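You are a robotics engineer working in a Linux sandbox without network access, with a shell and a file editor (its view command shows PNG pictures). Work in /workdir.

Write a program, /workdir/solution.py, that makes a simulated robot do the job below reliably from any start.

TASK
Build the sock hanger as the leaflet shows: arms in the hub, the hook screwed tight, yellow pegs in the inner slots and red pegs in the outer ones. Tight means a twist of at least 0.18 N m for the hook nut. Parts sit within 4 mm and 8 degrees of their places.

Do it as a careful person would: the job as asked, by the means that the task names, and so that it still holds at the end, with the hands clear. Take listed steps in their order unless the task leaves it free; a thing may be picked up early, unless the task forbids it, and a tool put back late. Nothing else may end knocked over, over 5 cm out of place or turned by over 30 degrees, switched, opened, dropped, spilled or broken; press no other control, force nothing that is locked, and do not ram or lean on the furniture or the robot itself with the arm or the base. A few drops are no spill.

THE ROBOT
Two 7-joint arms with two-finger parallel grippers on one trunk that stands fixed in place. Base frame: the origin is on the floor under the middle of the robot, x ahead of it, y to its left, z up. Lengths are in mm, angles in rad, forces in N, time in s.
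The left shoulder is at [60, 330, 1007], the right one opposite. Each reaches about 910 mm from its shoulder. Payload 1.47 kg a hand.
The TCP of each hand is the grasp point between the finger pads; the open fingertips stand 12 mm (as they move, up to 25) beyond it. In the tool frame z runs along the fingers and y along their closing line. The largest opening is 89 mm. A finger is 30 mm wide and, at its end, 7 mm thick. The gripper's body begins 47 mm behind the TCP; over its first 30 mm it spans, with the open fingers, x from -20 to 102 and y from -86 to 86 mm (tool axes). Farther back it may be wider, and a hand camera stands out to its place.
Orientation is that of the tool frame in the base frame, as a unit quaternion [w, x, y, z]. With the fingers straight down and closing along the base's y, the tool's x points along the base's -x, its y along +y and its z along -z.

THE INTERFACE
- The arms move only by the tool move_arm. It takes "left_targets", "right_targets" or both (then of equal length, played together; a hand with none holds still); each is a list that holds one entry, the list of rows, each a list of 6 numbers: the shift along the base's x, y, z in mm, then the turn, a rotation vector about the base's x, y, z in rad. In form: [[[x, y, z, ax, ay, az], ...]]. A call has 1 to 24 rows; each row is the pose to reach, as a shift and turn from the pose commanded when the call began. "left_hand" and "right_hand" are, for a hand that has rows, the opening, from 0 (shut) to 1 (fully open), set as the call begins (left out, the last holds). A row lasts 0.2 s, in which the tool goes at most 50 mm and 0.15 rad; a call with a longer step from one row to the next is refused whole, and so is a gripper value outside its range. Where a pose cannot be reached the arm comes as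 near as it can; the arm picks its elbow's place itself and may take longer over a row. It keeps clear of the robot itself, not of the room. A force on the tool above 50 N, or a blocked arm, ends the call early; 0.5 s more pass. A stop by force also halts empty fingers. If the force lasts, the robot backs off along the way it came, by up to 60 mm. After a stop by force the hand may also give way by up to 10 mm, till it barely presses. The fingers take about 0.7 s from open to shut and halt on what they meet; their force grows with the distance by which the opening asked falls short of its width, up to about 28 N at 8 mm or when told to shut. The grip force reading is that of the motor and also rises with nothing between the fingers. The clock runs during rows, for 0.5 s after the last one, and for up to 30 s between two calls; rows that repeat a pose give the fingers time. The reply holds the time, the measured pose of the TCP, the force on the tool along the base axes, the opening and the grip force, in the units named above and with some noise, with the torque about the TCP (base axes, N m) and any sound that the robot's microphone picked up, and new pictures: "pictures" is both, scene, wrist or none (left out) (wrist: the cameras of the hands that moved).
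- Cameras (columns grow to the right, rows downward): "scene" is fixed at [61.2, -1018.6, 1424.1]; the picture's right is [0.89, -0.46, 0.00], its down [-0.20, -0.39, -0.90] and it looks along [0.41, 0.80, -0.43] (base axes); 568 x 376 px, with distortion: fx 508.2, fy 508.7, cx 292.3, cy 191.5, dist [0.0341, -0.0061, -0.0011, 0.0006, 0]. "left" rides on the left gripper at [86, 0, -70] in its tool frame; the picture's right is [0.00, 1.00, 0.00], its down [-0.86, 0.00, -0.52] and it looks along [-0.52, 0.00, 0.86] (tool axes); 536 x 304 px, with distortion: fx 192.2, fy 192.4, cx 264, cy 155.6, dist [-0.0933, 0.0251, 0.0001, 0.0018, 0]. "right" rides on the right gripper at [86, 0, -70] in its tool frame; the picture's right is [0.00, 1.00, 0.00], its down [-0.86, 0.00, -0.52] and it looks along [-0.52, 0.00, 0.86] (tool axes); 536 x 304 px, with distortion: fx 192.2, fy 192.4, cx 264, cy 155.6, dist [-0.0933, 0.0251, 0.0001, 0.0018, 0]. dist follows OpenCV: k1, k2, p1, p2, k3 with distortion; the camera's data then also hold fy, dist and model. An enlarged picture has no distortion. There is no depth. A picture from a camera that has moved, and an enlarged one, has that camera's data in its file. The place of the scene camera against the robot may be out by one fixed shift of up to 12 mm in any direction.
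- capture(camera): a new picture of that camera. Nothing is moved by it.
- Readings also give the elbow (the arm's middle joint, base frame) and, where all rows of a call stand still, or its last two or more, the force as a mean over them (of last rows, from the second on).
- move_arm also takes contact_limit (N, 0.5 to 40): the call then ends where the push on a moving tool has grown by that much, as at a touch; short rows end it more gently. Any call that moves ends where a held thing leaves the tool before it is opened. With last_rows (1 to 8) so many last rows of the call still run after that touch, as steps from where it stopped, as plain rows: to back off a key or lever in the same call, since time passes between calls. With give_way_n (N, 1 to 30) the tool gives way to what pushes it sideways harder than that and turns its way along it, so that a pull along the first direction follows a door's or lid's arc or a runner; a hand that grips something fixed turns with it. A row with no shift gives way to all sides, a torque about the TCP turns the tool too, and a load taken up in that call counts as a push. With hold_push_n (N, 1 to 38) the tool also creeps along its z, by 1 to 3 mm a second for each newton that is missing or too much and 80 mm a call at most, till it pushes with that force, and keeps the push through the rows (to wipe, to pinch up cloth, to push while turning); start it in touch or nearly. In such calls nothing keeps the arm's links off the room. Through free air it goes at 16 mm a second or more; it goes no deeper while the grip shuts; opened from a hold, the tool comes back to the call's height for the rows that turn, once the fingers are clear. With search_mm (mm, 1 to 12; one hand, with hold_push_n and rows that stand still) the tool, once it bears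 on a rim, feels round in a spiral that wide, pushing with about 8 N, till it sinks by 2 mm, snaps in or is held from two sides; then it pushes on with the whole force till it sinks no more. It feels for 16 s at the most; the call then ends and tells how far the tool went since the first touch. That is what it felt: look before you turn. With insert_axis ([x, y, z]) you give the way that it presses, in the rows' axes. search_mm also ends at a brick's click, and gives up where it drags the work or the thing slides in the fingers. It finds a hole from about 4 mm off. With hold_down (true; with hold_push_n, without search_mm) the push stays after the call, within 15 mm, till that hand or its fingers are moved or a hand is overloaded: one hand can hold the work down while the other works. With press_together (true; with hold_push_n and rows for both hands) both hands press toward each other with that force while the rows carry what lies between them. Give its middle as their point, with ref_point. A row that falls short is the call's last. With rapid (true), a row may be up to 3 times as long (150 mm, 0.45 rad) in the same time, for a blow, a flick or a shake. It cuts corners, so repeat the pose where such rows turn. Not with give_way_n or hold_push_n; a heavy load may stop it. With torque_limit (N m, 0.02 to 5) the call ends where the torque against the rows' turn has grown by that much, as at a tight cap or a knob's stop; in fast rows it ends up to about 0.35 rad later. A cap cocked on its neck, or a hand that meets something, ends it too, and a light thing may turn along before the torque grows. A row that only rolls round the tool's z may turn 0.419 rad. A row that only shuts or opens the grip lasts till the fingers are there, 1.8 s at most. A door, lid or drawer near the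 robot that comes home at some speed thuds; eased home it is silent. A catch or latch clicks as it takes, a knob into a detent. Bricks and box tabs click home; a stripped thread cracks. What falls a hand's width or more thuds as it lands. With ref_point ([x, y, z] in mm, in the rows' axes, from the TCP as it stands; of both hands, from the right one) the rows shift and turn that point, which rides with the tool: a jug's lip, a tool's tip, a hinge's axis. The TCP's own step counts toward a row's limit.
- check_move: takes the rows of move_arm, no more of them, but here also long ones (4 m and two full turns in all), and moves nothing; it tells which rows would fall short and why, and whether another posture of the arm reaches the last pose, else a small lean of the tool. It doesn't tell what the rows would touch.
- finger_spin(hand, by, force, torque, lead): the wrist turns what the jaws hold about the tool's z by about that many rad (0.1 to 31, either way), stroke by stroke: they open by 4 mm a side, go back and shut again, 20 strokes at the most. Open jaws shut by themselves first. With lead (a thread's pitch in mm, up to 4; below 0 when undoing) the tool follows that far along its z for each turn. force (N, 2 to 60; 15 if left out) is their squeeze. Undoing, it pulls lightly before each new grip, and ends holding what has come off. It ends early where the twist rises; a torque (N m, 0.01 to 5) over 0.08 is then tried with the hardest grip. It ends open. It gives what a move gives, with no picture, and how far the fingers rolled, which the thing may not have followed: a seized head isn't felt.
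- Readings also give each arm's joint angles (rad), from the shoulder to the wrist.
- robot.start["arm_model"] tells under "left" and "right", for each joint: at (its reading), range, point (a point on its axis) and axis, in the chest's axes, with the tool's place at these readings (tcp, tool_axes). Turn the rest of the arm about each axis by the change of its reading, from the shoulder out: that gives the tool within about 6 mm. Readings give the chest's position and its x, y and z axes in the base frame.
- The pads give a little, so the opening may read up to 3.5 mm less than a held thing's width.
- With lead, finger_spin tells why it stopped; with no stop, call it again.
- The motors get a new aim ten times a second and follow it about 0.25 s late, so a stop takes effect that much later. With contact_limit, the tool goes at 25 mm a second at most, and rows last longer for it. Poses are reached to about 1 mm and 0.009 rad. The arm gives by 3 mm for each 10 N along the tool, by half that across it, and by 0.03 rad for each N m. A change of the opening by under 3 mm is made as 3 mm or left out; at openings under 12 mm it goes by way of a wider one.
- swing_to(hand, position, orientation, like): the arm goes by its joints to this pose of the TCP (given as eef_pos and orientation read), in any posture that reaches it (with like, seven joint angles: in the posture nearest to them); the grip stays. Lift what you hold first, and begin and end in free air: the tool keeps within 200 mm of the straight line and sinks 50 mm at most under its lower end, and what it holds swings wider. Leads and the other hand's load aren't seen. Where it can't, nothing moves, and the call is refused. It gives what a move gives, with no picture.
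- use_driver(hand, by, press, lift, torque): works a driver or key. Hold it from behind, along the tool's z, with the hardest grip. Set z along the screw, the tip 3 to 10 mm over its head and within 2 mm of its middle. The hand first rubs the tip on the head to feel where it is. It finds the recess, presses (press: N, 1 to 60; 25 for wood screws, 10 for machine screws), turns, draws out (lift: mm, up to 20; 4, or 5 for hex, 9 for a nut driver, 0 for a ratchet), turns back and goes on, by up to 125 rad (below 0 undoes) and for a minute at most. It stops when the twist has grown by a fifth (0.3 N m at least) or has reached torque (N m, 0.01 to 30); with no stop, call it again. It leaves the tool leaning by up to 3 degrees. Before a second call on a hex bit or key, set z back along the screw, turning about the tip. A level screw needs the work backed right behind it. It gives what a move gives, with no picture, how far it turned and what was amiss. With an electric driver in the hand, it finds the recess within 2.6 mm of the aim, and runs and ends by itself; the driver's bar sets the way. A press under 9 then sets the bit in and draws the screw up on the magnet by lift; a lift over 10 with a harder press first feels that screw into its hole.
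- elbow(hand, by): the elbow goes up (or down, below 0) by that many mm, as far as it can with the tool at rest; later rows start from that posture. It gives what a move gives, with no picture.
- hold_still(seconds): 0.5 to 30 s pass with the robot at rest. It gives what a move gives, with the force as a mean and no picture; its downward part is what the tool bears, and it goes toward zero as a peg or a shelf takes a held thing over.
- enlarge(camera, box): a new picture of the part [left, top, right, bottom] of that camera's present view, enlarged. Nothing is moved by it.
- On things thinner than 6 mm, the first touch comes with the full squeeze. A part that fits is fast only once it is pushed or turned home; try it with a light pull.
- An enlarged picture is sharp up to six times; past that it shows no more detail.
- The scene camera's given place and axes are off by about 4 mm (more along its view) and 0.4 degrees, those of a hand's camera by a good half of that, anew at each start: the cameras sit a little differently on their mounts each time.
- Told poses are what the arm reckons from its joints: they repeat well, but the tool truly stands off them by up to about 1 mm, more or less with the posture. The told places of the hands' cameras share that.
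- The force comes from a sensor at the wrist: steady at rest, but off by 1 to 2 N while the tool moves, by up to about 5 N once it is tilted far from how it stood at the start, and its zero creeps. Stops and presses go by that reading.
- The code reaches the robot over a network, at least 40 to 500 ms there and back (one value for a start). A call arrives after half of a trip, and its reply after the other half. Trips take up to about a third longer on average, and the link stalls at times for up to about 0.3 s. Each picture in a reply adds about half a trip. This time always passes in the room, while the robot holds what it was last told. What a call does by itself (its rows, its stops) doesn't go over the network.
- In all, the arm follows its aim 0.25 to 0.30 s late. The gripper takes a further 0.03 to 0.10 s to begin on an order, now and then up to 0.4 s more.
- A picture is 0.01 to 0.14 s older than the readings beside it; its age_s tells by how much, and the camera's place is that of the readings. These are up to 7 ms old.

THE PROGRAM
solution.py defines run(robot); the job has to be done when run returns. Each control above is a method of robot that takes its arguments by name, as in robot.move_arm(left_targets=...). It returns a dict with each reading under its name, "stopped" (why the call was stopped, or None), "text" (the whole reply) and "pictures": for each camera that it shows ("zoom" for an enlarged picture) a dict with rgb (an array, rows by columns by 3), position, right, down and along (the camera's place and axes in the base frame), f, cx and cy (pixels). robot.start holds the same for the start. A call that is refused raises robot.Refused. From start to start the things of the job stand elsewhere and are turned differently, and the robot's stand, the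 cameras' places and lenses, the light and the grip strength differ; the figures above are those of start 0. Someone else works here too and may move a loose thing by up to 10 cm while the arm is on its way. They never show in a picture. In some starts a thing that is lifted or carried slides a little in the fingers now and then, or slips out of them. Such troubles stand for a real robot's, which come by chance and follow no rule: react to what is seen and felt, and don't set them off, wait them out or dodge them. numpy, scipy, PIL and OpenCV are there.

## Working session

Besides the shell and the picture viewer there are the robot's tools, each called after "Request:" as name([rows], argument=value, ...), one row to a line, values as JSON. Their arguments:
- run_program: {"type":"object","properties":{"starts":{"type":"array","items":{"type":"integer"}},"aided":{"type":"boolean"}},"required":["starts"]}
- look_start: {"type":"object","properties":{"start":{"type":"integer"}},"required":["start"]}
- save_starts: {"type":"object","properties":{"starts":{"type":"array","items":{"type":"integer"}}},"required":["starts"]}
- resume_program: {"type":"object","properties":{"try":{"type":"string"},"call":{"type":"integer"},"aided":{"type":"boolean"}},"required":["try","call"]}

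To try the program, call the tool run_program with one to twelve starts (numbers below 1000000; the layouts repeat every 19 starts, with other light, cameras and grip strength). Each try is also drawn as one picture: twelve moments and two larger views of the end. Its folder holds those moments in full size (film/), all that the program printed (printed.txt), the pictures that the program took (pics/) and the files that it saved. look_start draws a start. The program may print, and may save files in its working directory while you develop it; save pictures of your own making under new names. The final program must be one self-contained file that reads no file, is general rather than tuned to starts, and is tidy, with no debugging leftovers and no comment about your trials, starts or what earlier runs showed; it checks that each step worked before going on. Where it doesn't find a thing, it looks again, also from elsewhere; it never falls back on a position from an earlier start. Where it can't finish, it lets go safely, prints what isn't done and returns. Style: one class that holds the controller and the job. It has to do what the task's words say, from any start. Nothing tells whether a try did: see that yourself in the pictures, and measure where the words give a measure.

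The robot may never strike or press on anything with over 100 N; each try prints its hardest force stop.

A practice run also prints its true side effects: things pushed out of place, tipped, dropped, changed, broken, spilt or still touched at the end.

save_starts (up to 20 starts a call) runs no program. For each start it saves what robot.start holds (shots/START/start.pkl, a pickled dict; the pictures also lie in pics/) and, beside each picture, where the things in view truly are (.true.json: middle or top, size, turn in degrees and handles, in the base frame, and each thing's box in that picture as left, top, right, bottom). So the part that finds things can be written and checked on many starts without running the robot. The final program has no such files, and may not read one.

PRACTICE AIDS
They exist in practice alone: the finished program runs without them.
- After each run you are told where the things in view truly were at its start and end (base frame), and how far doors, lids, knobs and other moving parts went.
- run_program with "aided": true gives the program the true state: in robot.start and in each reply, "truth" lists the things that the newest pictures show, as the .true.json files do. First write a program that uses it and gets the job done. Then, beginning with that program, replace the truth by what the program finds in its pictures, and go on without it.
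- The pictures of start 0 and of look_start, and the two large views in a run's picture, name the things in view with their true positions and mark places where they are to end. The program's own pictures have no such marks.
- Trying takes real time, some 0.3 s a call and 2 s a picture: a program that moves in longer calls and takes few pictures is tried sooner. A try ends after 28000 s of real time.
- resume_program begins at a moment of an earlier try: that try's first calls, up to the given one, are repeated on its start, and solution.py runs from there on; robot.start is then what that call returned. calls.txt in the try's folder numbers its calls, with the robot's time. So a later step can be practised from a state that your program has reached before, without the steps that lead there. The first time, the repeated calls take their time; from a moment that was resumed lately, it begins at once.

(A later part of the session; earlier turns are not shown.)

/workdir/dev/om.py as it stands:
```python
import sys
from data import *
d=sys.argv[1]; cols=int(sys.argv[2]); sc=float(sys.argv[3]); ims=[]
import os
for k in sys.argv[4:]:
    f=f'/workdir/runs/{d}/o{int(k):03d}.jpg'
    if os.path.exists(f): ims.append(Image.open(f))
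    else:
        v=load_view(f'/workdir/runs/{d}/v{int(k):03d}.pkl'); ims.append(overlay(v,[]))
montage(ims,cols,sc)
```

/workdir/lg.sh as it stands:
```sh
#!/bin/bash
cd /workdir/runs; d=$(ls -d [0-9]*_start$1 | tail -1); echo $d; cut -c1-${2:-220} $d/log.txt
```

View /tmp/m.png

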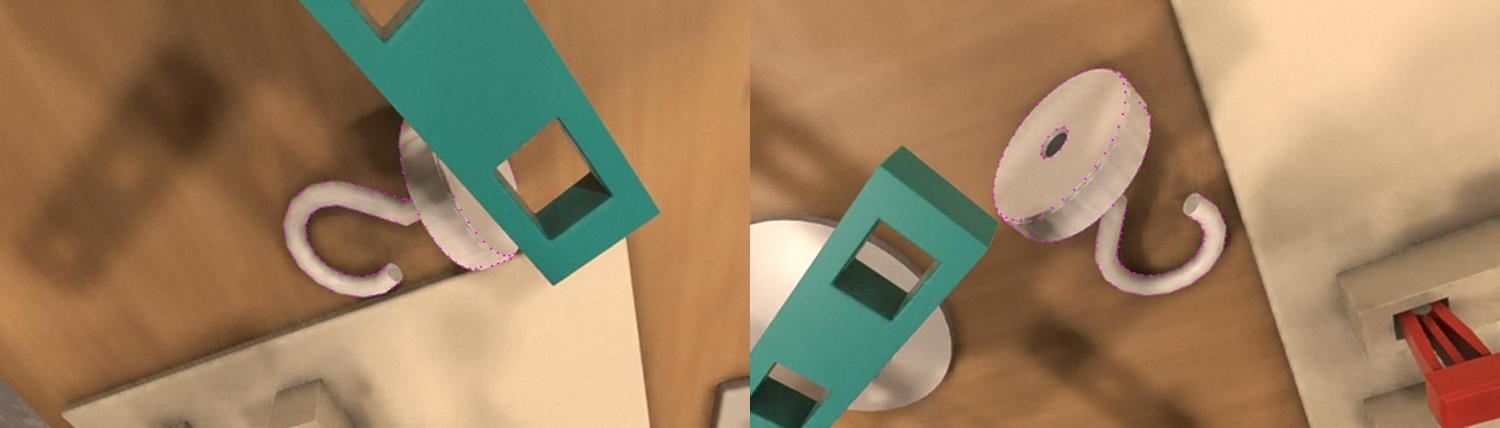

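```bash
cd /workdir; ./lg.sh 29 130 | sed -n '/mounted 13/,$p' | head -40 | cut -c1-110; ./lg.sh 30 130 | grep -B4 -A1 'Setback' | cut -c1-120; for s in 28 30 31 32; do ./lg.sh $s | grep 'audit \(red\|yellow\)' | tail -8| awk '{printf "%s ",$6}'; echo; done
```

```text
STEP call 686 t 1091.5 mounted 13 hub [576.04 219.51 844.36] [1.25 0.   0.  ]
    loc view_hanger None v[183, 184] s=0.58 n=757 d=[2.5 0.6 1.4] [-0.   0.  -0.1]
    loc audit yellow v[183, 184] s=0.71 n=84 d=[-0.6  0.4  0.6] [-0.  -1.3 -0.3]
    loc audit red v[183, 184] s=0.66 n=77 d=[0.  0.2 1.1] [ 0.6 -1.9 -0. ]
    loc audit yellow v[183, 184] s=0.79 n=98 d=[-0.3  2.   2.1] [-0.4  0.2 -0.4]
    loc audit red v[183, 184] s=0.68 n=99 d=[0.2 2.7 2. ] [-0.8  1.   0.2]
    loc audit yellow v[183, 184] s=0.73 n=85 d=[-3.5  0.6 -0.1] [-0.9  0.2  0.5]
    loc audit red v[183, 184] s=0.77 n=99 d=[-3.5 -0.2  0. ] [ 0.4 -0.6  0.8]
    loc audit yellow v[183, 184] s=0.73 n=93 d=[ 1.1 -0.7  1.2] [ 1.2  1.1 -1. ]
    loc audit red v[183, 184] s=0.63 n=98 d=[ 0.8 -0.3  1.6] [ 0.8  0.7 -0.2]
PRINT Setback 1: a part is not seen in its place
STOCK call 692
    loc view_hanger None v[185, 186] s=0.58 n=713 d=[-0.2 -0.   0.6] [-0.1 -0.   0.1]
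    loc audit yellow v[185, 186] s=0.70 n=74 d=[-0.5  0.3  0.1] [-0.6 -0.6 -0.6]
    loc audit red v[185, 186] s=0.67 n=81 d=[0.3 0.  1.3] [ 0.4 -1.3 -0.2]
    loc audit yellow v[185, 186] s=0.77 n=104 d=[-0.3  2.1  1.5] [ 0.1  0.1 -0.3]
    loc audit red v[185, 186] s=0.69 n=105 d=[0.3 3.1 1. ] [-1.2  0.7  0.9]
    loc audit yellow v[185, 186] s=0.75 n=75 d=[-3.5  0.7 -0.4] [-0.8  0.3  0.6]
    loc audit red v[185, 186] s=0.75 n=76 d=[-3.4 -0.2 -0.5] [ 0.4 -0.4 -0.3]
    loc audit yellow v[185, 186] s=0.72 n=92 d=[ 1.2 -0.7  1.1] [ 1.2  1.4 -0.6]
    loc audit red v[185, 186] s=0.62 n=105 d=[ 0.8 -0.5  1.8] [ 0.8  0.5 -1.3]
STEP call 698 t 1110.8 mounted 12 hub [578.35 220.08 844.36] [1.2 0.  0. ]
    loc inspect yellow v[187, 188] s=0.66 n=103 d=[ 0.3 -0.7  0.4] [ 0.2  0.2 -0.2]
    loc inspect yellow v[187, 188] s=0.65 n=103 d=[ 0.  0. -0.] [-0.  0. -0.]
    loc inspect yellow v[187, 188] s=0.65 n=103 d=[ 0.  0. -0.] [-0.  0. -0.]
  MOUNTED yellow peg [ 3.17 -0.1  -0.07] [ 0.46 -0.51  0.6 ]
STEP call 704 t 1120.9 mounted 13 hub [578.35 220.08 844.36] [1.2 0.  0. ]
    loc view_hanger None v[189, 190] s=0.60 n=711 d=[ 0.2 -0.   1.2] [0. 0. 0.]
    loc audit yellow v[189, 190] s=0.74 n=83 d=[-0.7  0.3  0.7] [-0.2 -1.3 -0.4]
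    loc audit red v[189, 190] s=0.67 n=81 d=[0.2 0.  1.3] [ 0.5 -1.4  0.1]
    loc audit yellow v[189, 190] s=0.73 n=104 d=[-0.2  2.1  1.7] [ 0.   0.2 -0.2]
    loc audit red v[189, 190] s=0.70 n=102 d=[0.3 3.  1.5] [-0.8  1.   1.3]
    loc audit yellow v[189, 190] s=0.73 n=86 d=[-3.6  0.8 -0.3] [-0.6 -0.   0.4]
    loc audit red v[189, 190] s=0.76 n=90 d=[-3.6 -0.1 -0.3] [ 0.4 -0.3  0.5]
    loc audit yellow v[189, 190] s=0.68 n=88 d=[ 1.  -0.5  1.1] [-0.8  1.3 -0.6]
    loc audit red v[189, 190] s=0.66 n=103 d=[ 0.8 -0.1  2.3] [ 0.5  0.5 -1.9]
PRINT Setback 2: a part is not seen in its place
STOCK call 710
    loc view_hanger None v[191, 192] s=0.59 n=709 d=[-0.4  0.2  0.7] [0. 0. 0.]
    loc audit yellow v[191, 192] s=0.73 n=85 d=[-0.5  0.4  0.2] [-0.5 -0.3 -0.8]
    loc inspect white v[72, 73] s=0.83 n=243 d=[ 0.  0. -0.] [ 0. -0. -0.]
    loc inspect white v[72, 73] s=0.83 n=243 d=[ 0.  0. -0.] [ 0. -0. -0.]
  plan hook nut [('right', [10.0, -0.0, 2.0], [-1.0, 0.0, 0.0], 0.0, 0.0), ('left', [0.0, 0.0, 64.0], [0.0, 0.0, -1.0], 
    loc seize white v[74] s=0.10 n=106 d=[-2.4  0.8  1. ] [0.5 0.  2.8]
PRINT Setback 1: the hook nut is no longer where it was
STOCK call 218
--
STEP call 227 t 382.1 mounted 4 hub [550.58 108.6  845.38] [59.58  0.    0.  ]
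    loc inspect white v[77, 78] s=0.11 n=243 d=[ 14.3 -19.1  13.3] [ 0.5  0.6 -0.3]
    loc inspect white v[77, 78] s=0.15 n=241 d=[-6.2 -2.2  2.5] [ 1.7 -2.3  1.4]
    loc inspect white v[77, 78] s=0.15 n=240 d=[-0.3 -0.8  0.8] [1.7 0.  0.1]
PRINT Setback 2: the hook nut has to be looked for
STOCK call 236
--
STEP call 595 t 1042.2 mounted 9 hub [551.56 108.29 845.38] [57.81  0.    0.  ]
    loc inspect red v[158, 159] s=0.33 n=198 d=[-0.3 -1.4  1.7] [ 1.5 -0.1  1.4]
    loc inspect red v[158, 159] s=0.33 n=198 d=[ 0.  -0.   0.1] [0.1 0.  0.1]
    loc inspect red v[158, 159] s=0.32 n=198 d=[-0.  -0.  -0.1] [-0.1 -0.1 -0. ]
PRINT Setback 3: the red peg has to be looked for
STOCK call 606
s=0.76 s=0.76 s=0.82 s=0.82 s=0.84 s=0.86 s=0.76 s=0.78 
s=0.70 s=0.69 s=0.80 s=0.76 s=0.73 s=0.73 s=0.68 s=0.71 
s=0.64 s=0.62 s=0.84 s=0.85 s=0.75 s=0.76 s=0.84 s=0.73 
s=0.69 s=0.71 s=0.83 s=0.85 s=0.69 s=0.75 s=0.86 s=0.81 
```

```bash
cd /workdir; ./lg.sh 30 700 | grep SURVEY | sed 's/.*hoo/hoo/'; cd dev; python om.py 020_start30 2 0.5 158 159 74 77
```

```text
hoo', 539, -94, 771), ('yel', 439, -228, 785), ('yel', 440, -124, 785), ('yel', 366, -178, 785), ('yel', 365, -123, 785), ('red', 440, -71, 785), ('red', 440, -178, 785), ('red', 365, -72, 785), ('red', 365, -230, 785)]
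hoo', 544, -165, 759), ('yel', 440, -232, 785), ('yel', 440, -128, 785), ('yel', 366, -178, 785), ('yel', 367, -127, 785), ('red', 439, -180, 785), ('red', 441, -76, 785), ('red', 364, -229, 785), ('red', 693, -253, 761)]
SURVEY 3s table 741.4 [('hub', 551, 110, 799), ('red', 439, -177, 785), ('red', 441, -74, 785), ('red', 365, -228, 785), ('red', 366, -72, 785)]
```

View /tmp/m.png

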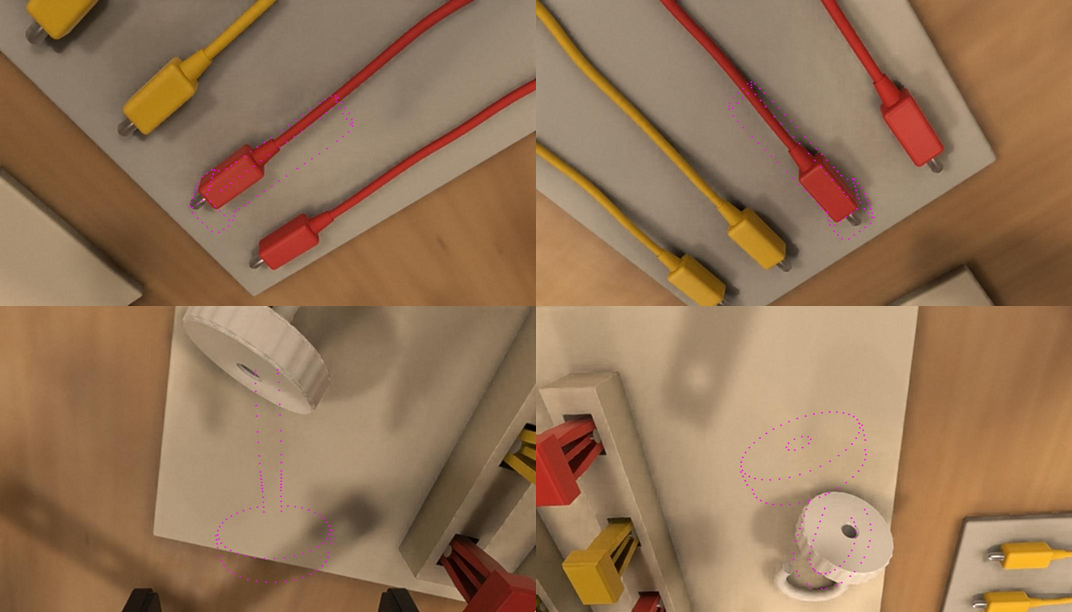

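```bash
cd /workdir && wc -l dev/p*.py && cat dev/p4_job.py | head -520
```

```text
  328 dev/p1_geometry.py
  124 dev/p2_vision.py
  263 dev/p2b_search.py
  261 dev/p3_control.py
  690 dev/p4_job.py
    4 dev/p5_run.py
 1670 total
    def views_of(self, hand, point, radius, angles, count):
        """Up to count views of a point from the (yaw, lean, reach) angles that the arm can take."""
        outwards, views = heading(point - hand.points[0]), []
        self.park(self.hands[OTHER[hand.name]])
        for yaw, lean, reach in angles:
            goal = self.viewpoint(hand, point, upright(outwards + yaw, lean), reach)
            if len(views) < count and self.travel(hand, goal, optional=True):
                views.append(self.look(hand, point[None], radius))
        if not views:
            raise Setback(f"the {hand.name} hand finds no place to look from")
        return views

    def nearer_hand(self, point):
        return min(self.hands.values(), key=lambda hand: norm(point - hand.points[0]) + 400 * bool(hand.load))

    def spot(self, thing, views, guesses, reach, spread, pivot=None, tries=3):
        """Fits a thing to views in which all other things may hide parts of it."""
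        for view in views:
            view.blinds = view.grippers + self.obstacles(thing)
        return locate(views, thing.shape, thing.kind.colour, guesses, reach, spread, pivot, tries)

    def inspect(self, part):
        """Looks closely at a loose part, from two sides, and tells whether it lies there."""
        centre = apply(part.pose, part.shape.centre)
        angles = [(0.8, -0.15, 190), (-0.8, -0.15, 190), (0, 0.7, 210), (1.6, -0.1, 190), (-1.6, -0.1, 190),
                  (0.7, 0.7, 230), (-0.7, 0.7, 230), (0, 0.3, 260), (0, 0.75, 280), (0, 0.8, 350)]
        angles = np.add(angles, (wrap(0.27 * part.setbacks, 0.9), 0, 0))
        views = self.views_of(self.nearer_hand(centre), centre, part.shape.radius + 20, angles, 2)
        wobbles = [about(part.shape.centre, turn(0, *tilt)) for tilt in product((0, -0.1, 0.1), repeat=2)]
        guesses = [part.pose @ flip @ wobble for wobble in wobbles for flip in part.kind.flips]
        found = self.spot(part, views, guesses, 22, (10, 10, 8, 0.2, 0.2, 0.2), tries=8)
        for _ in range(2):
            guesses = [found.pose @ flip for flip in part.kind.flips]
            found = ranked([found, self.spot(part, views, guesses, 4, (6, 6, 6, 0.15, 0.15, 0.15), tries=8)])[0]
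        there = found.score > FOUND and max(coloured(view, part.shape, found.pose, part.kind.colour) for view in views) > 0.2
        if there:
            part.pose = found.pose
        return there

    def check_load(self, hand):
        """Measures how the part lies in the fingers, and tells whether it has stayed as it was."""
        part = hand.load
        if self.opening(hand) < 2:
            raise Setback(f"the {part.kind.name} has slipped out of the fingers")
        view = self.look(hand, apply(hand.aim @ part.grip, part.shape.corners), 10)
        pivot = view.tool @ shift(z=18)
        before = view.tool @ part.grip
        found = self.spot(part, [view], [before], 3, (1.5, 0.4, 1.5, 0.01, 0.02, 0.01), pivot)
        if found.score < 0.62:
            slips = [pivot @ shift(z=z) @ turn(y=pitch) @ inv(pivot) @ before
                     for z in (-3, 0, 3, 6) for pitch in np.arange(-0.6, 0.61, 0.06)]
            slid = self.spot(part, [view], slips, 12, (3, 0.6, 3, 0.02, 0.1, 0.02), pivot, 6)
            found = slid if slid.score > found.score + 0.06 else found
        if part.kind is ARMS:    # from some sides an arm looks much the same upside down
            flipped = self.spot(part, [view], [found.pose @ ARMS.flips[1]], 3, (1.5, 0.6, 1.5, 0.02, 0.03, 0.02), pivot)
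            found = flipped if flipped.score > found.score + 0.05 else found
        if found.score < 0.3:
            self.put_down(hand)
            raise Setback(f"the {part.kind.name} was not seen in the fingers")
        part.pose, part.grip = found.pose, inv(view.tool) @ found.pose
        return strayed(part.shape, before, found.pose) < 4

    # ------------------------------------------------------------ the hanger and the table

    def mounted(self):
        return [socket.part for socket in self.sockets if socket.part]

    def loose(self, kind):
        return [thing for thing in self.things if thing.kind is kind and not among(thing, self.mounted())]

    def empty(self, kind):
        return [socket for socket in self.sockets if socket.kind is kind and not socket.part]

    def forget(self, parts):
        self.things = [thing for thing in self.things if not among(thing, parts)]

    def note_hanger(self, pose):
        """Notes a new place of the hub on the table, and with it of all that is mounted on it."""
        pose = shift(*pose[:2, 3], self.table + HUB_HEIGHT) @ turn(z=heading(pose[:3, 0]))
        for part in self.mounted():
            part.pose = pose @ inv(self.hub.pose) @ part.pose
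        self.hub.pose = pose

    def find_hanger(self, views, far=False):
        """Fits the hub with its arms to views, near its noted place or also far from it. Tells whether it is found."""
        members = [self.hub] + [part for part in self.mounted() if part.kind is ARMS]
        body = joined([(inv(self.hub.pose) @ thing.pose, thing.shape) for thing in members])
        for view in views:
            view.blinds = view.grippers + self.obstacles(*members)
        offsets, steps, reach = ((0, -80, 80), 11, 45) if far else ((0,), 4, 12)
        guesses = [shift(x, y) @ self.hub.pose @ turn(z=0.07 * k)
                   for x, y in product(offsets, repeat=2) for k in sorted(range(-steps, steps + 1), key=abs)]
        found = locate(views, body, None, guesses, reach, (4, 4, 0.7, 0.002, 0.002, 0.06))
        if found.score > FOUND:
            self.note_hanger(found.pose)
        return found.score > FOUND

    def view_hanger(self, count=1):
        """Views of the whole hanger from above, if it stands about where it is thought to; else none."""
        centre = apply(self.hub.pose, (0, 0, -20))
        angles = [(0.6, 0, 330), (-0.6, 0, 330), (0, 0.3, 330), (0, 0.7, 340), (0.6, 0.7, 340), (0, 0.85, 400)]
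        views = self.views_of(self.nearer_hand(centre), centre, 135, angles, count)
        return views if self.find_hanger(views) or (self.find_hanger(views, True) and self.find_hanger(views)) else []

    def audit(self, views):
        """Corrects the notes on arms and pegs where views of the hanger plainly show a socket filled or empty."""
        for socket in self.sockets:
            kind, pose = socket.kind, socket.holder.pose @ socket.place
            if kind is HOOK or (kind is ARMS and self.stud.part):
                continue
            near = [part for part in self.loose(kind) if not self.holder(part) and apart(part.pose, pose)[0] < 30]
            part = socket.part or (near + [Record(kind=kind, shape=kind.shape, setbacks=0)])[0]
            found = self.spot(part, views, [pose], 2, (1, 1, 2, 0.02, 0.03, 0.05), pose, 1)
            share = max(coloured(view, kind.shape, found.pose, kind.colour) for view in views)
            if found.score > FOUND and share > 0.3:
                if socket.part is None or not self.sits(found.pose, socket):
                    self.things += [] if among(part, self.things) else [part]
                    part.pose, socket.part = found.pose, part if self.sits(found.pose, socket) else None
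            elif socket.part and found.score < 0.7 * FOUND and share < 0.3:
                socket.part = None
                self.forget([part])

    def calibrate(self, hand):
        """Views of the hub from many sides give the camera's true place on the hand, and the table's height."""
        angles = [(0, 0.27, 230), (1.5, -0.15, 190), (1.5, 0.6, 190), (0, -0.2, 170), (-1.5, 0.6, 190),
                  (-1.5, -0.15, 190), (0, 0.7, 190), (0.8, 0.7, 240), (-0.8, 0.7, 240), (0, 0.9, 280)]
        views = self.views_of(hand, apply(self.hub.pose, (0, 0, -25)), 68, angles, 6)
        second = self.hands[OTHER[hand.name]].calibrated
        first = self.spot(self.hub, views[:1], [self.hub.pose], 20, (8, 8, 2, 0.005, 0.005, 0.1))
        spread = (1, 1, 0.5, 0.002, 0.002, 0.01) if second else (5, 5, 3, 0.002, 0.002, 0.1)
        found = fit(HUB, self.hub.pose if second else first.pose, views, (18, 14, 10, 7, 5, 3, 2, 2), spread,
                    trim=(2, 2, 2, 0.005, 0.005, 0.005))
        if found.score < 0.6:
            raise Setback("the hub is not where it was seen")
        hand.trim, hand.calibrated = inv(views[0].told) @ views[0].camera, True
        if not second:
            self.table = found.pose[2, 3] - HUB_HEIGHT
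            self.note_hanger(found.pose)

    def scan(self):
        """Enlarged views of the table strip by strip, from other places each time; notes wide views on the way."""
        aside, lean = ((0, 0.27), (55, 0.45), (-55, 0.1))[self.scans % 3]
        self.scans += 1
        close, self.wide_views = [], []
        for hand, strips in ((self.right, (-410, -270, -130)), (self.left, (0, 150, 300, 450, 600))):
            self.park(self.hands[OTHER[hand.name]])
            for y in np.add(strips, aside):
                height, yaw = self.table + 20, np.copysign(PI / 2, y - hand.points[0, 1])
                if self.travel(hand, self.viewpoint(hand, (530, y, height), upright(yaw, lean), 480), optional=True):
                    close.append(self.look(hand, box(200, 860, y - 170, y + 170, height, height), 0))
                    if -200 < y < 370:
                        self.wide_views.append(self.look(hand))
        return close

    def survey(self):
        """Looks over the whole table for the leaflet, the hanger and the parts that are still to be mounted."""
        views = self.scan()
        leaflet = find_leaflet(self.wide_views, self.table)
        if leaflet.score > 0.5:
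            self.leaflet.pose = leaflet.pose
        if self.leaflet.pose is None:
            raise Setback("the leaflet is not found")
        if self.hub.pose is None or not self.view_hanger():
            for view in views:
                view.blinds = view.grippers + [(self.leaflet.pose, LEAFLET)]
            for lead in search(views, HUB, HUBS.colour, HUBS.rests, self.table)[:4]:
                before = lead.pose if self.hub.pose is None else self.hub.pose
                self.note_hanger(min((lead.pose @ quarter for quarter in spun([LEVEL], 90)),
                                     key=lambda pose: apart(pose, before)[1]))
                if self.view_hanger():
                    break
            else:
                raise Setback("the hub is not found")
        for hand in self.hands.values():
            if not hand.calibrated:
                self.calibrate(hand)
        held = [hand.load for hand in self.hands.values()]
        self.forget([part for kind in STEPS for part in self.loose(kind) if not among(part, held)])
        for view in views:
            view.camera, view.blinds = view.told @ view.hand.trim, view.grippers + self.obstacles(*self.racks())
        for kind in STEPS:
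            self.note_parts(kind, views)

    def racks(self):
        return [thing for thing in self.things if thing.shape is RACK]

    def note_parts(self, kind, views):
        """Takes the likeliest sightings for the missing parts of a kind; places where none was found count less."""
        missing = (1 if kind is HOOK else 4) - sum(thing.kind is kind for thing in self.things)
        rests = kind.rests + kind.falls * (self.scans > 1)
        leads = search(views, kind.shape, kind.colour, rests, self.table) if missing else []
        for lead in leads:
            lead.score *= 0.6 ** sum(other is kind and norm(lead.centre - centre) < 25 for other, centre in self.misses)
        for lead in ranked(leads)[:missing]:
            self.things.append(Record(kind=kind, shape=kind.shape, pose=lead.pose, setbacks=0))
            if kind.shape is PEG and lead.pose[2, 2] > 0.9 and self.scans == 1:
                self.things.append(Record(kind=None, shape=RACK, pose=lead.pose))

    # ------------------------------------------------------------ planning

    def stations(self, hand, part, pose, grasps, socket=None):
        """The grasps by which the arm reaches the part at a pose, backs off from it and lifts it."""
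        grasps = [grasp for grasp in grasps if (pose @ grasp.pose)[2, 2] < -0.6]
        tools = np.reshape([pose @ grasp.pose for grasp in grasps], (-1, 4, 4))
        postures, strains = self.postures(hand, np.stack([tools, tools @ BACK, shift(z=part.kind.lift) @ tools], 1))
        return [Record(hand=hand, grasp=grasp, pose=pose, tool=tool, postures=q, socket=socket, crowding=None,
                       pivot=None, cost=strain.sum() + 3 * (1 + tool[2, 2]) + grasp.cost * (1 if socket else 0.2))
                for grasp, tool, q, strain in zip(grasps, tools, postures.reshape(-1, 3, 7), strains.reshape(-1, 3))
                if strain.sum() < np.inf and np.ptp(q, axis=0).max() < 1]

    def crowding(self, station, part):
        """A cost for how little room a station leaves; picks the opening that leaves the most."""
        if station.crowding is None:
            obstacles, tool = self.obstacles(part), station.tool
            floor = np.clip(apply(station.pose, part.shape.corners)[:, 2].min(), self.table, self.table + BOARD)
            choices = []
            for slack in (20, 13, 8, 4.5):
                gripper = gripper_shape(round(station.grasp.width + slack))
                heights = apply(tool, gripper.skin)[:, 2] - floor
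                over_floor = np.where(gripper.skin[:, 2] > -20, 3 * heights + 3, heights - 15).min()
                choices.append((min(room(tool, gripper, obstacles), over_floor, slack / 2), slack))
            least, slack = max(choices)
            station.opening = station.grasp.width + slack
            gripper = gripper_shape(round(station.opening))
            for step in (tool @ BACK, shift(z=part.kind.lift / 2) @ tool, shift(z=part.kind.lift) @ tool):
                least = min(least, room(step, gripper, obstacles))
            least = min([least] + [self.arm_gap(self.stance(station.hand, q), obstacles) - 10 for q in station.postures])
            station.crowding = max(0, 8 - least) ** 2 / 8 if least > 0.8 else np.inf
        return station.crowding

    def direct(self, part, starts, ends):
        """The cheapest pair of stations that have the same hand and grasp, or None."""
        def bound(pair):
            return pair[0].cost + pair[1].cost

        pairs = [(a, b) for a, b in product(starts, ends) if a.hand is b.hand and a.grasp is b.grasp]
        return cheapest(sorted(pairs, key=bound), bound, lambda pair: sum(self.crowding(end, part) for end in pair))

    def meeting(self, part, giver, taker):
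        """Where in the air the part can pass from one hand's grasp to the other's, or None."""
        a, b = giver.grasp.pose, taker.grasp.pose
        shapes = [gripper_shape(round(side.grasp.width + 20)) for side in (giver, taker)]
< truncated lines 251-261 >
...osts, sides = np.abs(options) @ (0.001, 0.004, 0.4, 0.4), []
        for side in (giver, taker):
            tools = poses @ side.grasp.pose
            postures, strains = self.postures(side.hand, np.stack([tools, tools @ BACK], 1))
            sides.append(postures.reshape(-1, 2, 7))
            costs += strains.reshape(-1, 2).sum(1) + np.where(np.ptp(sides[-1], axis=1).max(1) < 1, 0, np.inf)
        obstacles = self.obstacles(part)
        for k in np.argsort(costs)[:min(40, np.isfinite(costs).sum())]:
            stances = [[self.stance(side.hand, q, side.grasp.width + 20) for q in postures[k]]
                       for side, postures in zip((giver, taker), sides)]
            if (room(poses[k], part.shape, obstacles) > 22
                    and all(self.mutual_gap(p, q) > 22 for p, q in product(*stances))
                    and all(self.free_room(stance, obstacles) > 22 for stance in stances[0] + stances[1])):
                return Record(pose=poses[k], hand=taker.hand, grasp=taker.grasp, opening=taker.grasp.width + 20,
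                              pivot=poses[k] @ shift(*part.shape.centre), cost=costs[k])
        return None

    def plan(self, part):
        """The cheapest way of a part into an empty socket: a first station, any hand-overs and a last station."""
        kind, holder = part.kind, self.holder(part)
        grasps = {name: kind.grasps for name in HANDS}
        if holder:
            held = Record(pose=inv(part.grip), width=self.opening(holder), cost=0.0)
            starts = [Record(hand=holder, grasp=held, cost=0.0, crowding=0.0)]
            grasps[holder.name] = kind.grasps + [held]
        else:
            starts = [s for hand in self.hands.values() for s in self.stations(hand, part, part.pose, kind.grasps)]
        ends = [end for hand, socket, twist in product(self.hands.values(), self.empty(kind), kind.symmetry)
                for end in self.stations(hand, part, socket.holder.pose @ socket.place @ twist, grasps[hand.name], socket)]
        direct = self.direct(part, starts, ends)
        if direct:
            return direct
        starts, ends = self.roomy(part, starts), self.roomy(part, ends)
        pairs = sorted(product(starts, ends), key=lambda pair: sum(end.cost + end.crowding for end in pair))
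        for start, end in pairs:
            meeting = start.hand is not end.hand and self.meeting(part, start, end)
            if meeting:
                return start, meeting, end
        for start, end in [pair for pair in pairs if pair[0].hand is pair[1].hand][:12]:
            for grasp in sorted(kind.grasps, key=lambda grasp: grasp.cost):
                middle = Record(hand=self.hands[OTHER[start.hand.name]], grasp=grasp)
                first = self.meeting(part, start, middle)
                second = first and self.meeting(part, middle, end)
                if second:
                    return start, first, second, end
        return None

    def roomy(self, part, stations):
        """Of the stations with room enough, the cheapest for each hand and grasp."""
        chosen = {}
        for station in sorted(stations, key=lambda station: station.cost):
            key = station.hand.name, id(station.grasp)
            if key not in chosen and self.crowding(station, part) < np.inf:
                chosen[key] = station
        return list(chosen.values())

    def holder(self, part):
        return next((hand for hand in self.hands.values() if hand.load is part), None)

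    def awkwardness(self, places):
        """For each place of the hub: how far the arms would have to stretch, and how near other things would be."""
        def stretch(points):
            reach = np.array([norm(points - hand.points[0, :2], axis=-1) for hand in self.hands.values()])
            return (np.maximum(reach - 650, 0) / 60) ** 2 + (np.maximum(300 - reach, 0) / 40) ** 2

        cost = 6 * stretch(places).min(0)
        for kind, radius in ((ARMS, 60), (YELLOW, ARM_SEAT + SLOTS["yellow"]), (RED, ARM_SEAT + SLOTS["red"])):
            parts = np.reshape([apply(part.pose, part.shape.centre)[:2] for part in self.loose(kind)], (-1, 2))
            orders = np.array(list(permutations(range(4), len(parts))), int)
            for yaw in (0, PI / 6, PI / 3):
                slots = np.array([apply(turn(z=yaw + k * PI / 2), radius * X)[:2] for k in range(4)])
                both = stretch(parts)[:, None, :, None] + stretch(places[:, None] + slots)[:, :, None]
                cost += both.min(0)[:, np.arange(len(parts)), orders].sum(2).min(1) / 3
        for kind, wanted in zip(STEPS, (140, 140, 190, 190)):
            for part in self.loose(kind):
                cost += (np.maximum(wanted - norm(places - apply(part.pose, part.shape.centre)[:2], axis=1), 0) / 25) ** 2
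        ahead = -apply(inv(self.leaflet.pose), np.c_[places, np.zeros(len(places))])[:, 0]
        return cost + (np.maximum(150 - ahead, 0) / 25) ** 2

    def better_place(self):
        """A place to which the hub can slide over bare table and where the work is easier, or None."""
        here = self.hub.pose[:2, 3]
        places = here + np.array(list(product(range(-240, 241, 15), repeat=2)))
        gains = self.awkwardness(here[None]) - self.awkwardness(places) - norm(places - here, axis=1) / 150
        rim = np.vstack([circle(r, 0, 24)[:, :2] for r in (35, 68)])
        for place in places[np.argsort(-gains)[:(gains > 1.0).sum()]]:
            path = np.linspace(here, place, int(norm(place - here) / 25) + 2)[1:]
            points = (path[:, None] + np.where(norm(rim, axis=1) > 50, 0.85, 1)[:, None] * rim).reshape(-1, 2)
            points = np.vstack([points, place + rim])
            points = np.c_[points, np.full(len(points), self.table)][norm(points - here, axis=1) > 72]
            wood = np.nan_to_num(bare_table(self.wide_views, points[None])[:, 0]).max(0)
            if (wood < 0.5).sum() <= 1:
                return shift(*(place - here)) @ self.hub.pose
        return None

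    # ------------------------------------------------------------ handling

    def seize(self, part, station):
        """Brings the open hand before the part, looks, closes in and grips. False where the part lies otherwise."""
        hand, grasp = station.hand, station.grasp
        sure = FOUND if station.pivot is None else 0.6 * FOUND
        self.grip(hand, station.opening)
        self.travel(hand, part.pose @ grasp.pose @ BACK)
        view = self.look(hand, apply(part.pose, part.shape.corners), 12)
        found = self.spot(part, [view], [part.pose], 8, (3, 3, 1, 0.02, 0.02, 0.04), station.pivot)
        if found.score < sure:
            grasp.cost += 0.5
            raise Setback(f"the {part.kind.name} is no longer where it was")
        stray, part.pose = strayed(part.shape, part.pose, found.pose), found.pose
        if stray > 6:
            return False
        goal = part.pose @ grasp.pose
        if self.move(hand, goal @ shift(z=-35), contact_limit=6, rest=0):
            self.move(hand, goal, step=3, contact_limit=5)
        if apart(hand.aim, goal)[0] < 4 and abs(self.grip(hand, 0) - grasp.width) < 3.5:
            view = self.look(hand, apply(part.pose, part.shape.corners), 8)
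            found = self.spot(part, [view], [part.pose], 3, (1.5, 1.5, 1.5, 0.04, 0.02, 0.04), view.tool @ shift(z=18))
            if found.score > sure:
                hand.load, part.pose, part.grip = part, found.pose, inv(view.tool) @ found.pose
                return True
        self.release(hand, station.opening)
        grasp.cost += 1.0
        raise Setback(f"the fingers did not close well on the {part.kind.name}")

    def release(self, hand, opening):
        hand.load = None
        self.grip(hand, opening)
        self.move(hand, hand.aim @ BACK, contact_limit=10, rest=0)

    def take(self, part, station):
        hand, part.origin = station.hand, apply(part.pose, part.shape.centre)
        self.park(self.hands[OTHER[hand.name]])
        if self.seize(part, station):
            if not self.move(hand, shift(z=part.kind.lift) @ hand.aim, contact_limit=12):
                self.release(hand, station.opening)
                raise Setback(f"the {part.kind.name} did not come along")
            self.check_load(hand)

    def put_down(self, hand):
        """Sets the held part down, gently, where it was taken from."""
        part = hand.load
        lowest = apply(part.pose, part.shape.corners)[:, 2].min()
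        over = np.r_[(part.origin - apply(part.pose, part.shape.centre))[:2], self.table + 90 - lowest]
        for goal in (shift(*over) @ hand.aim, shift(*part.origin[:2], self.table + 170) @ upright(0)):
            if self.travel(hand, goal, optional=True):
                break
        self.move(hand, shift(z=self.table - hand.aim[2, 3]) @ hand.aim, step=4, contact_limit=4)
        self.release(hand, self.opening(hand) + 12)

    def hand_over(self, part, meeting):
        giver = self.holder(part)
        self.park(meeting.hand)
        self.travel(giver, meeting.pose @ inv(part.grip))
        if not self.check_load(giver):
            return
        grip, giver.load = part.grip, None
        try:
            self.seize(part, meeting)
        finally:
            if not meeting.hand.load:
                part.grip, giver.load = grip, part
        if meeting.hand.load:
            self.release(giver, self.opening(giver) + 20)
            self.park(giver)
            self.check_load(meeting.hand)

    def lower(self, hand, pose, height, **options):
        """Brings the held part straight to a height over a pose."""
        return self.move(hand, shift(z=height) @ pose @ inv(hand.load.grip), **options)

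    def sight(self, hand, socket):
        """Looks at the hanger from where the hand is; gives the view if the hanger was found, else None."""
        view = self.look(hand, apply(socket.holder.pose, socket.holder.shape.corners), 15)
        if not self.find_hanger([view]):
            return None
        if socket.holder is not self.hub:
            arm = socket.holder
            found = self.spot(arm, [view], [arm.pose], 3, (0.7, 0.7, 0.7, 0.005, 0.01, 0.02), arm.pose, 1)
            arm.pose = found.pose if found.score > FOUND else arm.pose
        return view

    def enters(self, hand, pose):
        """Lowers the held part to its pose in the hanger, feeling for a miss. Tells whether it went in."""
        kind = hand.load.kind
        self.lower(hand, pose, kind.entry + 4, contact_limit=5, rest=2)
        zero = self.force(hand)[2]
        if kind is HOOK:
            self.lower(hand, pose, -3, step=1.5, contact_limit=5, rest=2)
            self.move(hand, shift(z=4) @ self.pose(hand), step=2, rest=2)
            caught = self.force(hand)[2] < zero - 1.2
            self.move(hand, shift(z=-3.5) @ hand.aim, step=2)
            return caught
        if not self.lower(hand, pose, kind.entry - 7, step=2, contact_limit=4, rest=2) or self.force(hand)[2] > zero + 1.2:
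            return False
        self.lower(hand, pose, -0.5, step=3, contact_limit=3)
        if kind is not ARMS:    # a peg drops the last bit, so that no finger bears on the arm as it opens
            self.move(hand, shift(z=2) @ hand.aim, step=2)
        return (hand.load.pose - pose)[2, 3] < 0.2 * kind.entry

    def insert(self, part, station):
        hand, kind, socket = station.hand, part.kind, station.socket
        twist = inv(socket.holder.pose @ socket.place) @ station.pose
        self.park(self.hands[OTHER[hand.name]])
        self.travel(hand, shift(z=kind.lift) @ station.pose @ inv(part.grip))
        if not self.check_load(hand):
            return
        for aside in (0, 0, 1.5, -1.5, 3, -3):
            self.lower(hand, socket.holder.pose @ socket.place @ twist, kind.entry + 14, contact_limit=5)
            if not self.check_load(hand):
                return
            if not self.sight(hand, socket):
                break
            pose = socket.holder.pose @ socket.place @ twist
            if self.enters(hand, shift(*aside * hand.aim[:3, 0]) @ pose) and self.sight(hand, socket):
                if apart(pose, socket.holder.pose @ socket.place @ twist)[0] < 5:
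                    self.release(hand, station.opening)
                    return self.confirm(hand, part, socket, twist)
            if not self.move(hand, shift(z=(pose - part.pose)[2, 3] + kind.entry + 14) @ hand.aim, contact_limit=10):
                break
        self.move(hand, shift(z=40) @ hand.aim, contact_limit=10)
        raise Setback(f"the {kind.name} did not go into its place")

    def confirm(self, hand, part, socket, twist):
        """Looks whether the part that was let go sits in the socket, and notes it as mounted if so."""
        view = self.sight(hand, socket)
        part.pose = socket.holder.pose @ socket.place @ twist
        view = view and self.look(hand, apply(part.pose, part.shape.corners), 15)
        found = view and self.spot(part, [view], [part.pose], 4, (1, 1, 1.5, 0.03, 0.03, 0.05))
        if found and found.score > 0.8 * FOUND:
            part.pose = found.pose
            if self.note_mounted(part):
                return
        raise Setback(f"the {part.kind.name} is not seen in its place")

    @staticmethod
    def sits(pose, socket):
        """Whether a part at a pose is in the socket."""
        local = inv(socket.holder.pose @ socket.place) @ pose
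        square = socket.kind is HOOK or min(apart(twist, local)[1] for twist in socket.kind.symmetry) < 0.15
        return norm(local[:2, 3]) < 3.5 and abs(local[2, 3]) < 4.5 and local[2, 2] > 0.99 and square

    def note_mounted(self, part):
        """Notes the part as mounted if it lies at the place of an empty socket, and tells whether it does."""
        for socket in self.empty(part.kind):
            if self.sits(part.pose, socket):
                socket.part = part
                return True
        return False

    # ------------------------------------------------------------ the job

    def make_room(self):
        """Slides the bare hub to where both arms can work on it, if it does not stand well."""
        goal = self.better_place()
        if goal is None or not self.view_hanger():
            return
        starts, ends = ([station for hand in self.hands.values() for station in self.stations(hand, self.hub, pose, HUBS.grasps)]
                        for pose in (self.hub.pose, goal))
        route = self.direct(self.hub, starts, ends)
        if route:
            hand = route[0].hand
            self.park(self.hands[OTHER[hand.name]])
            if self.seize(self.hub, route[0]):
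                start = self.hub.pose
                if self.lower(hand, start, HUBS.lift, step=2):
                    self.lower(hand, goal, HUBS.lift, contact_limit=6)
                self.move(hand, shift(z=start[2, 3] - self.hub.pose[2, 3]) @ hand.aim, step=2, contact_limit=4)
                self.release(hand, route[0].opening)
```

```bash
cd /workdir && sed -n 248,264p dev/p4_job.py; echo ...; sed -n 520,700p dev/p4_job.py; cat dev/p5_run.py
```

```text
        down = unit(down - across * (down @ across))
        local = frame((a[:3, 3] + b[:3, 3]) / 2, across, np.cross(down, across), down)
        options = list(product((-150, 0, 150), (170, 260), (0, 0.5, -0.5), (0, 0.6, -0.6, 1.2, -1.2)))
        poses = np.array([shift(self.hub.pose[0, 3], y, self.table + z) @ upright(yaw - giver.hand.side * PI / 2)
                          @ turn(x=roll) for y, z, yaw, roll in options]) @ inv(local)
        costs, sides = np.abs(options) @ (0.001, 0.004, 0.4, 0.4), []
        for side in (giver, taker):
            tools = poses @ side.grasp.pose
            postures, strains = self.postures(side.hand, np.stack([tools, tools @ BACK], 1))
            sides.append(postures.reshape(-1, 2, 7))
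            costs += strains.reshape(-1, 2).sum(1) + np.where(np.ptp(sides[-1], axis=1).max(1) < 1, 0, np.inf)
        obstacles = self.obstacles(part)
        for k in np.argsort(costs)[:min(40, np.isfinite(costs).sum())]:
            stances = [[self.stance(side.hand, q, side.grasp.width + 20) for q in postures[k]]
                       for side, postures in zip((giver, taker), sides)]
            if (room(poses[k], part.shape, obstacles) > 22
                    and all(self.mutual_gap(p, q) > 22 for p, q in product(*stances))
...
                self.release(hand, route[0].opening)
            self.note_hanger(self.hub.pose)
            if not self.view_hanger():
                raise Setback("the hub is not where it was put")

    def next_part(self, kind):
        """The part in a hand, else a loose one seen from near just now: first those that would be hardest later."""
        def turn_of(part):
            centre = apply(part.pose, part.shape.centre)
            from_hub = norm(centre - self.hub.pose[:3, 3])
            on_hanger = centre[2] > self.table + 65 and from_hub < 140
            return not on_hanger, part.setbacks, from_hub if kind is ARMS else -norm(centre - self.left.points[0])

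        parts = sorted(self.loose(kind), key=turn_of)
        part = next((part for part in parts if self.holder(part)), None)
        if part is None and len(parts) == len(self.empty(kind)):
            if self.inspect(parts[0]):
                return parts[0]
            self.misses.append((kind, apply(parts[0].pose, kind.shape.centre)))
            self.forget(parts[:1])
        if part is None:
            raise Setback(f"the {kind.name} has to be looked for")
        return part

    def mount(self, kind):
        """Brings one part of a kind to its place."""
        part = self.next_part(kind)
        if not self.holder(part) and self.note_mounted(part):
            return
        part.setbacks += 1
        for _ in range(10):
            steps, holder = self.plan(part), self.holder(part)
            if not steps:
                if holder:
                    self.put_down(holder)
                raise Setback(f"there is no way to bring the {kind.name} to its place")
            if not holder:
                self.take(part, steps[0])
            elif len(steps) > 2:
                self.hand_over(part, steps[1])
            else:
                self.insert(part, steps[1])
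            if among(part, self.mounted()):
                return
        raise Setback(f"the {kind.name} does not keep still")

    def view_nut(self):
        """Finds the hanger, then how high on its stud and how turned the nut is."""
        nut, views = self.stud.part, self.view_hanger(2)
        axis = shift(*self.hub.pose[:3, 3])
        guesses = spun([shift(z=z) for z in (3, 7)], 12)
        found = views and self.spot(nut, views, [axis @ guess for guess in guesses], 2, (1, 1, 3, 0.005, 0.005, 0.2), axis, 8)
        if not found or found.score < 0.7 * FOUND:
            raise Setback("the hook nut is not seen on the hub")
        nut.pose = axis @ shift(z=found.pose[2, 3] - axis[2, 3]) @ turn(z=heading(found.pose[:3, 0]))
        return (nut.pose - axis)[2, 3]

    def prove_twist(self, hand, zero, idle):
        """Pushes the hub down ever harder and turns on by small steps; gives the twist that the nut bears at rest."""
        for push in np.linspace(PUSH, PUSH + 12, 8):
            self.press(hand, push, zero)
            self.follow(hand, np.r_[0, 0, 0, 0, 0, -0.02], rest=2)
            if self.twist(hand) - idle > TIGHT:
                break
        return self.twist(hand) - idle

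    def tighten(self):
        """Turns the hook by half turns. For the last ones the hand pushes the hub onto the table, which holds it."""
        height, nut = self.view_nut(), self.stud.part
        axis, hand = self.hub.pose[:3, 3], self.nearer_hand(self.hub.pose[:3, 3])
        last = heading(axis - hand.points[0]) - PI / 2
        stroke = 0.4 + (heading(nut.pose[:3, 0]) - last - 0.4) % PI

        def at_hook(above=0.0):
            return shift(*axis) @ shift(z=height + HOOK.grasps[0].pose[2, 3] + above) @ upright(last + stroke)

        self.grip(hand, 66)
        self.travel(hand, at_hook(65))
        if not self.sight(hand, self.stud):
            raise Setback("the hanger is no longer where it was")
        axis, twist = self.hub.pose[:3, 3], 0.0
        for _ in range(14):
            if not self.move(hand, at_hook(), step=4, contact_limit=5, rest=2):
                break
            zero, idle = self.force(hand), self.twist(hand)
            if abs(self.grip(hand, 0) - 8) > 3:
                break
            firm = height < CLAMPED + 1.6
            self.press(hand, PUSH if firm else 6, zero)
            lead = min(PITCH * stroke / (2 * PI), max(height - CLAMPED, 0))
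            turned = self.follow(hand, np.r_[0, 0, -lead, 0, 0, -stroke], spin=0.05 if firm else 0.2, torque_limit=TIGHT)
            seated = not turned or self.twist(hand) - idle > TIGHT / 2
            twist = self.prove_twist(hand, zero, idle) if seated else 0.0
            self.press(hand, 0, zero)
            self.grip(hand, 66)
            hand.aim, height, stroke = self.pose(hand), height - lead, PI
            if seated:
                break
            self.follow(hand, np.r_[0, 0, 0, 0, 0, stroke], spin=0.3, rest=0)
        self.release(hand, 66)
        if twist > TIGHT:
            for socket in self.sockets[:4]:    # the nut presses the arms level
                socket.part.pose = self.hub.pose @ socket.place
        if self.view_nut() > CLAMPED + 2 or twist < TIGHT:
            raise Setback("the hook nut is not tight yet")
        self.tight = True
        self.sockets += [Record(kind=kind, holder=seat.part, place=shift(SLOTS[kind.colour], 0, PEG_HEAD), part=None)
                         for seat in self.sockets[:4] for kind in (YELLOW, RED)]

    def review(self):
        """Looks at the hanger from two sides, to see that all that was mounted is still in its place."""
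        views, count = self.view_hanger(2), len(self.mounted())
        if not views:
            raise Setback("the hanger is no longer where it was")
        self.audit(views)
        if len(self.mounted()) < count:
            raise Setback("a part is not seen in its place")
        self.reviewed = count

    def next_step(self):
        if self.empty(ARMS):
            if not self.mounted() and not any(hand.load for hand in self.hands.values()):
                self.make_room()
            self.mount(ARMS)
        elif self.reviewed < len(SEATS):
            self.review()
        elif self.empty(HOOK):
            self.mount(HOOK)
        elif not self.tight:
            self.tighten()
        elif self.empty(YELLOW) or self.empty(RED):
            self.mount(YELLOW if self.empty(YELLOW) else RED)
        else:
            self.review()

    def take_stock(self):
        """Makes sure of what the hands hold and where the hanger is; surveys the table if anything is missing."""
        for hand in self.hands.values():
            if hand.load and self.opening(hand) < 2:
                self.forget([hand.load])
                hand.load = None
        views = self.hub.pose is not None and self.view_hanger(2 if self.mounted() else 1)
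        if views:
            self.audit(views)
        if not views or sum(among(thing.kind, STEPS) for thing in self.things) != PARTS or not self.left.calibrated:
            self.survey()

    def build(self):
        for attempt in range(30):
            try:
                self.take_stock()
                while self.reviewed < PARTS:
                    self.next_step()
                break
            except (Setback, self.robot.Refused) as setback:
                print(f"Setback {attempt + 1}: {setback}")
        for hand in self.hands.values():
            try:
                if hand.load:
                    self.put_down(hand)
                self.park(hand)
            except (Setback, self.robot.Refused) as setback:
                print(f"Clearing away: {setback}")
        print(self.report())

    def report(self):
        if self.reviewed == PARTS:
            return "The sock hanger is built."
        undone = [f"{count - sum(part.kind is kind for part in self.mounted())} x {kind.name} not mounted"
                  for kind, count in zip(STEPS, COUNTS) if sum(part.kind is kind for part in self.mounted()) < count]
        return "Not done: " + ", ".join(undone + ["hook nut not tight"] * (not self.tight) or ["the last check"])


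def run(robot):
    SockHanger(robot).build()
```

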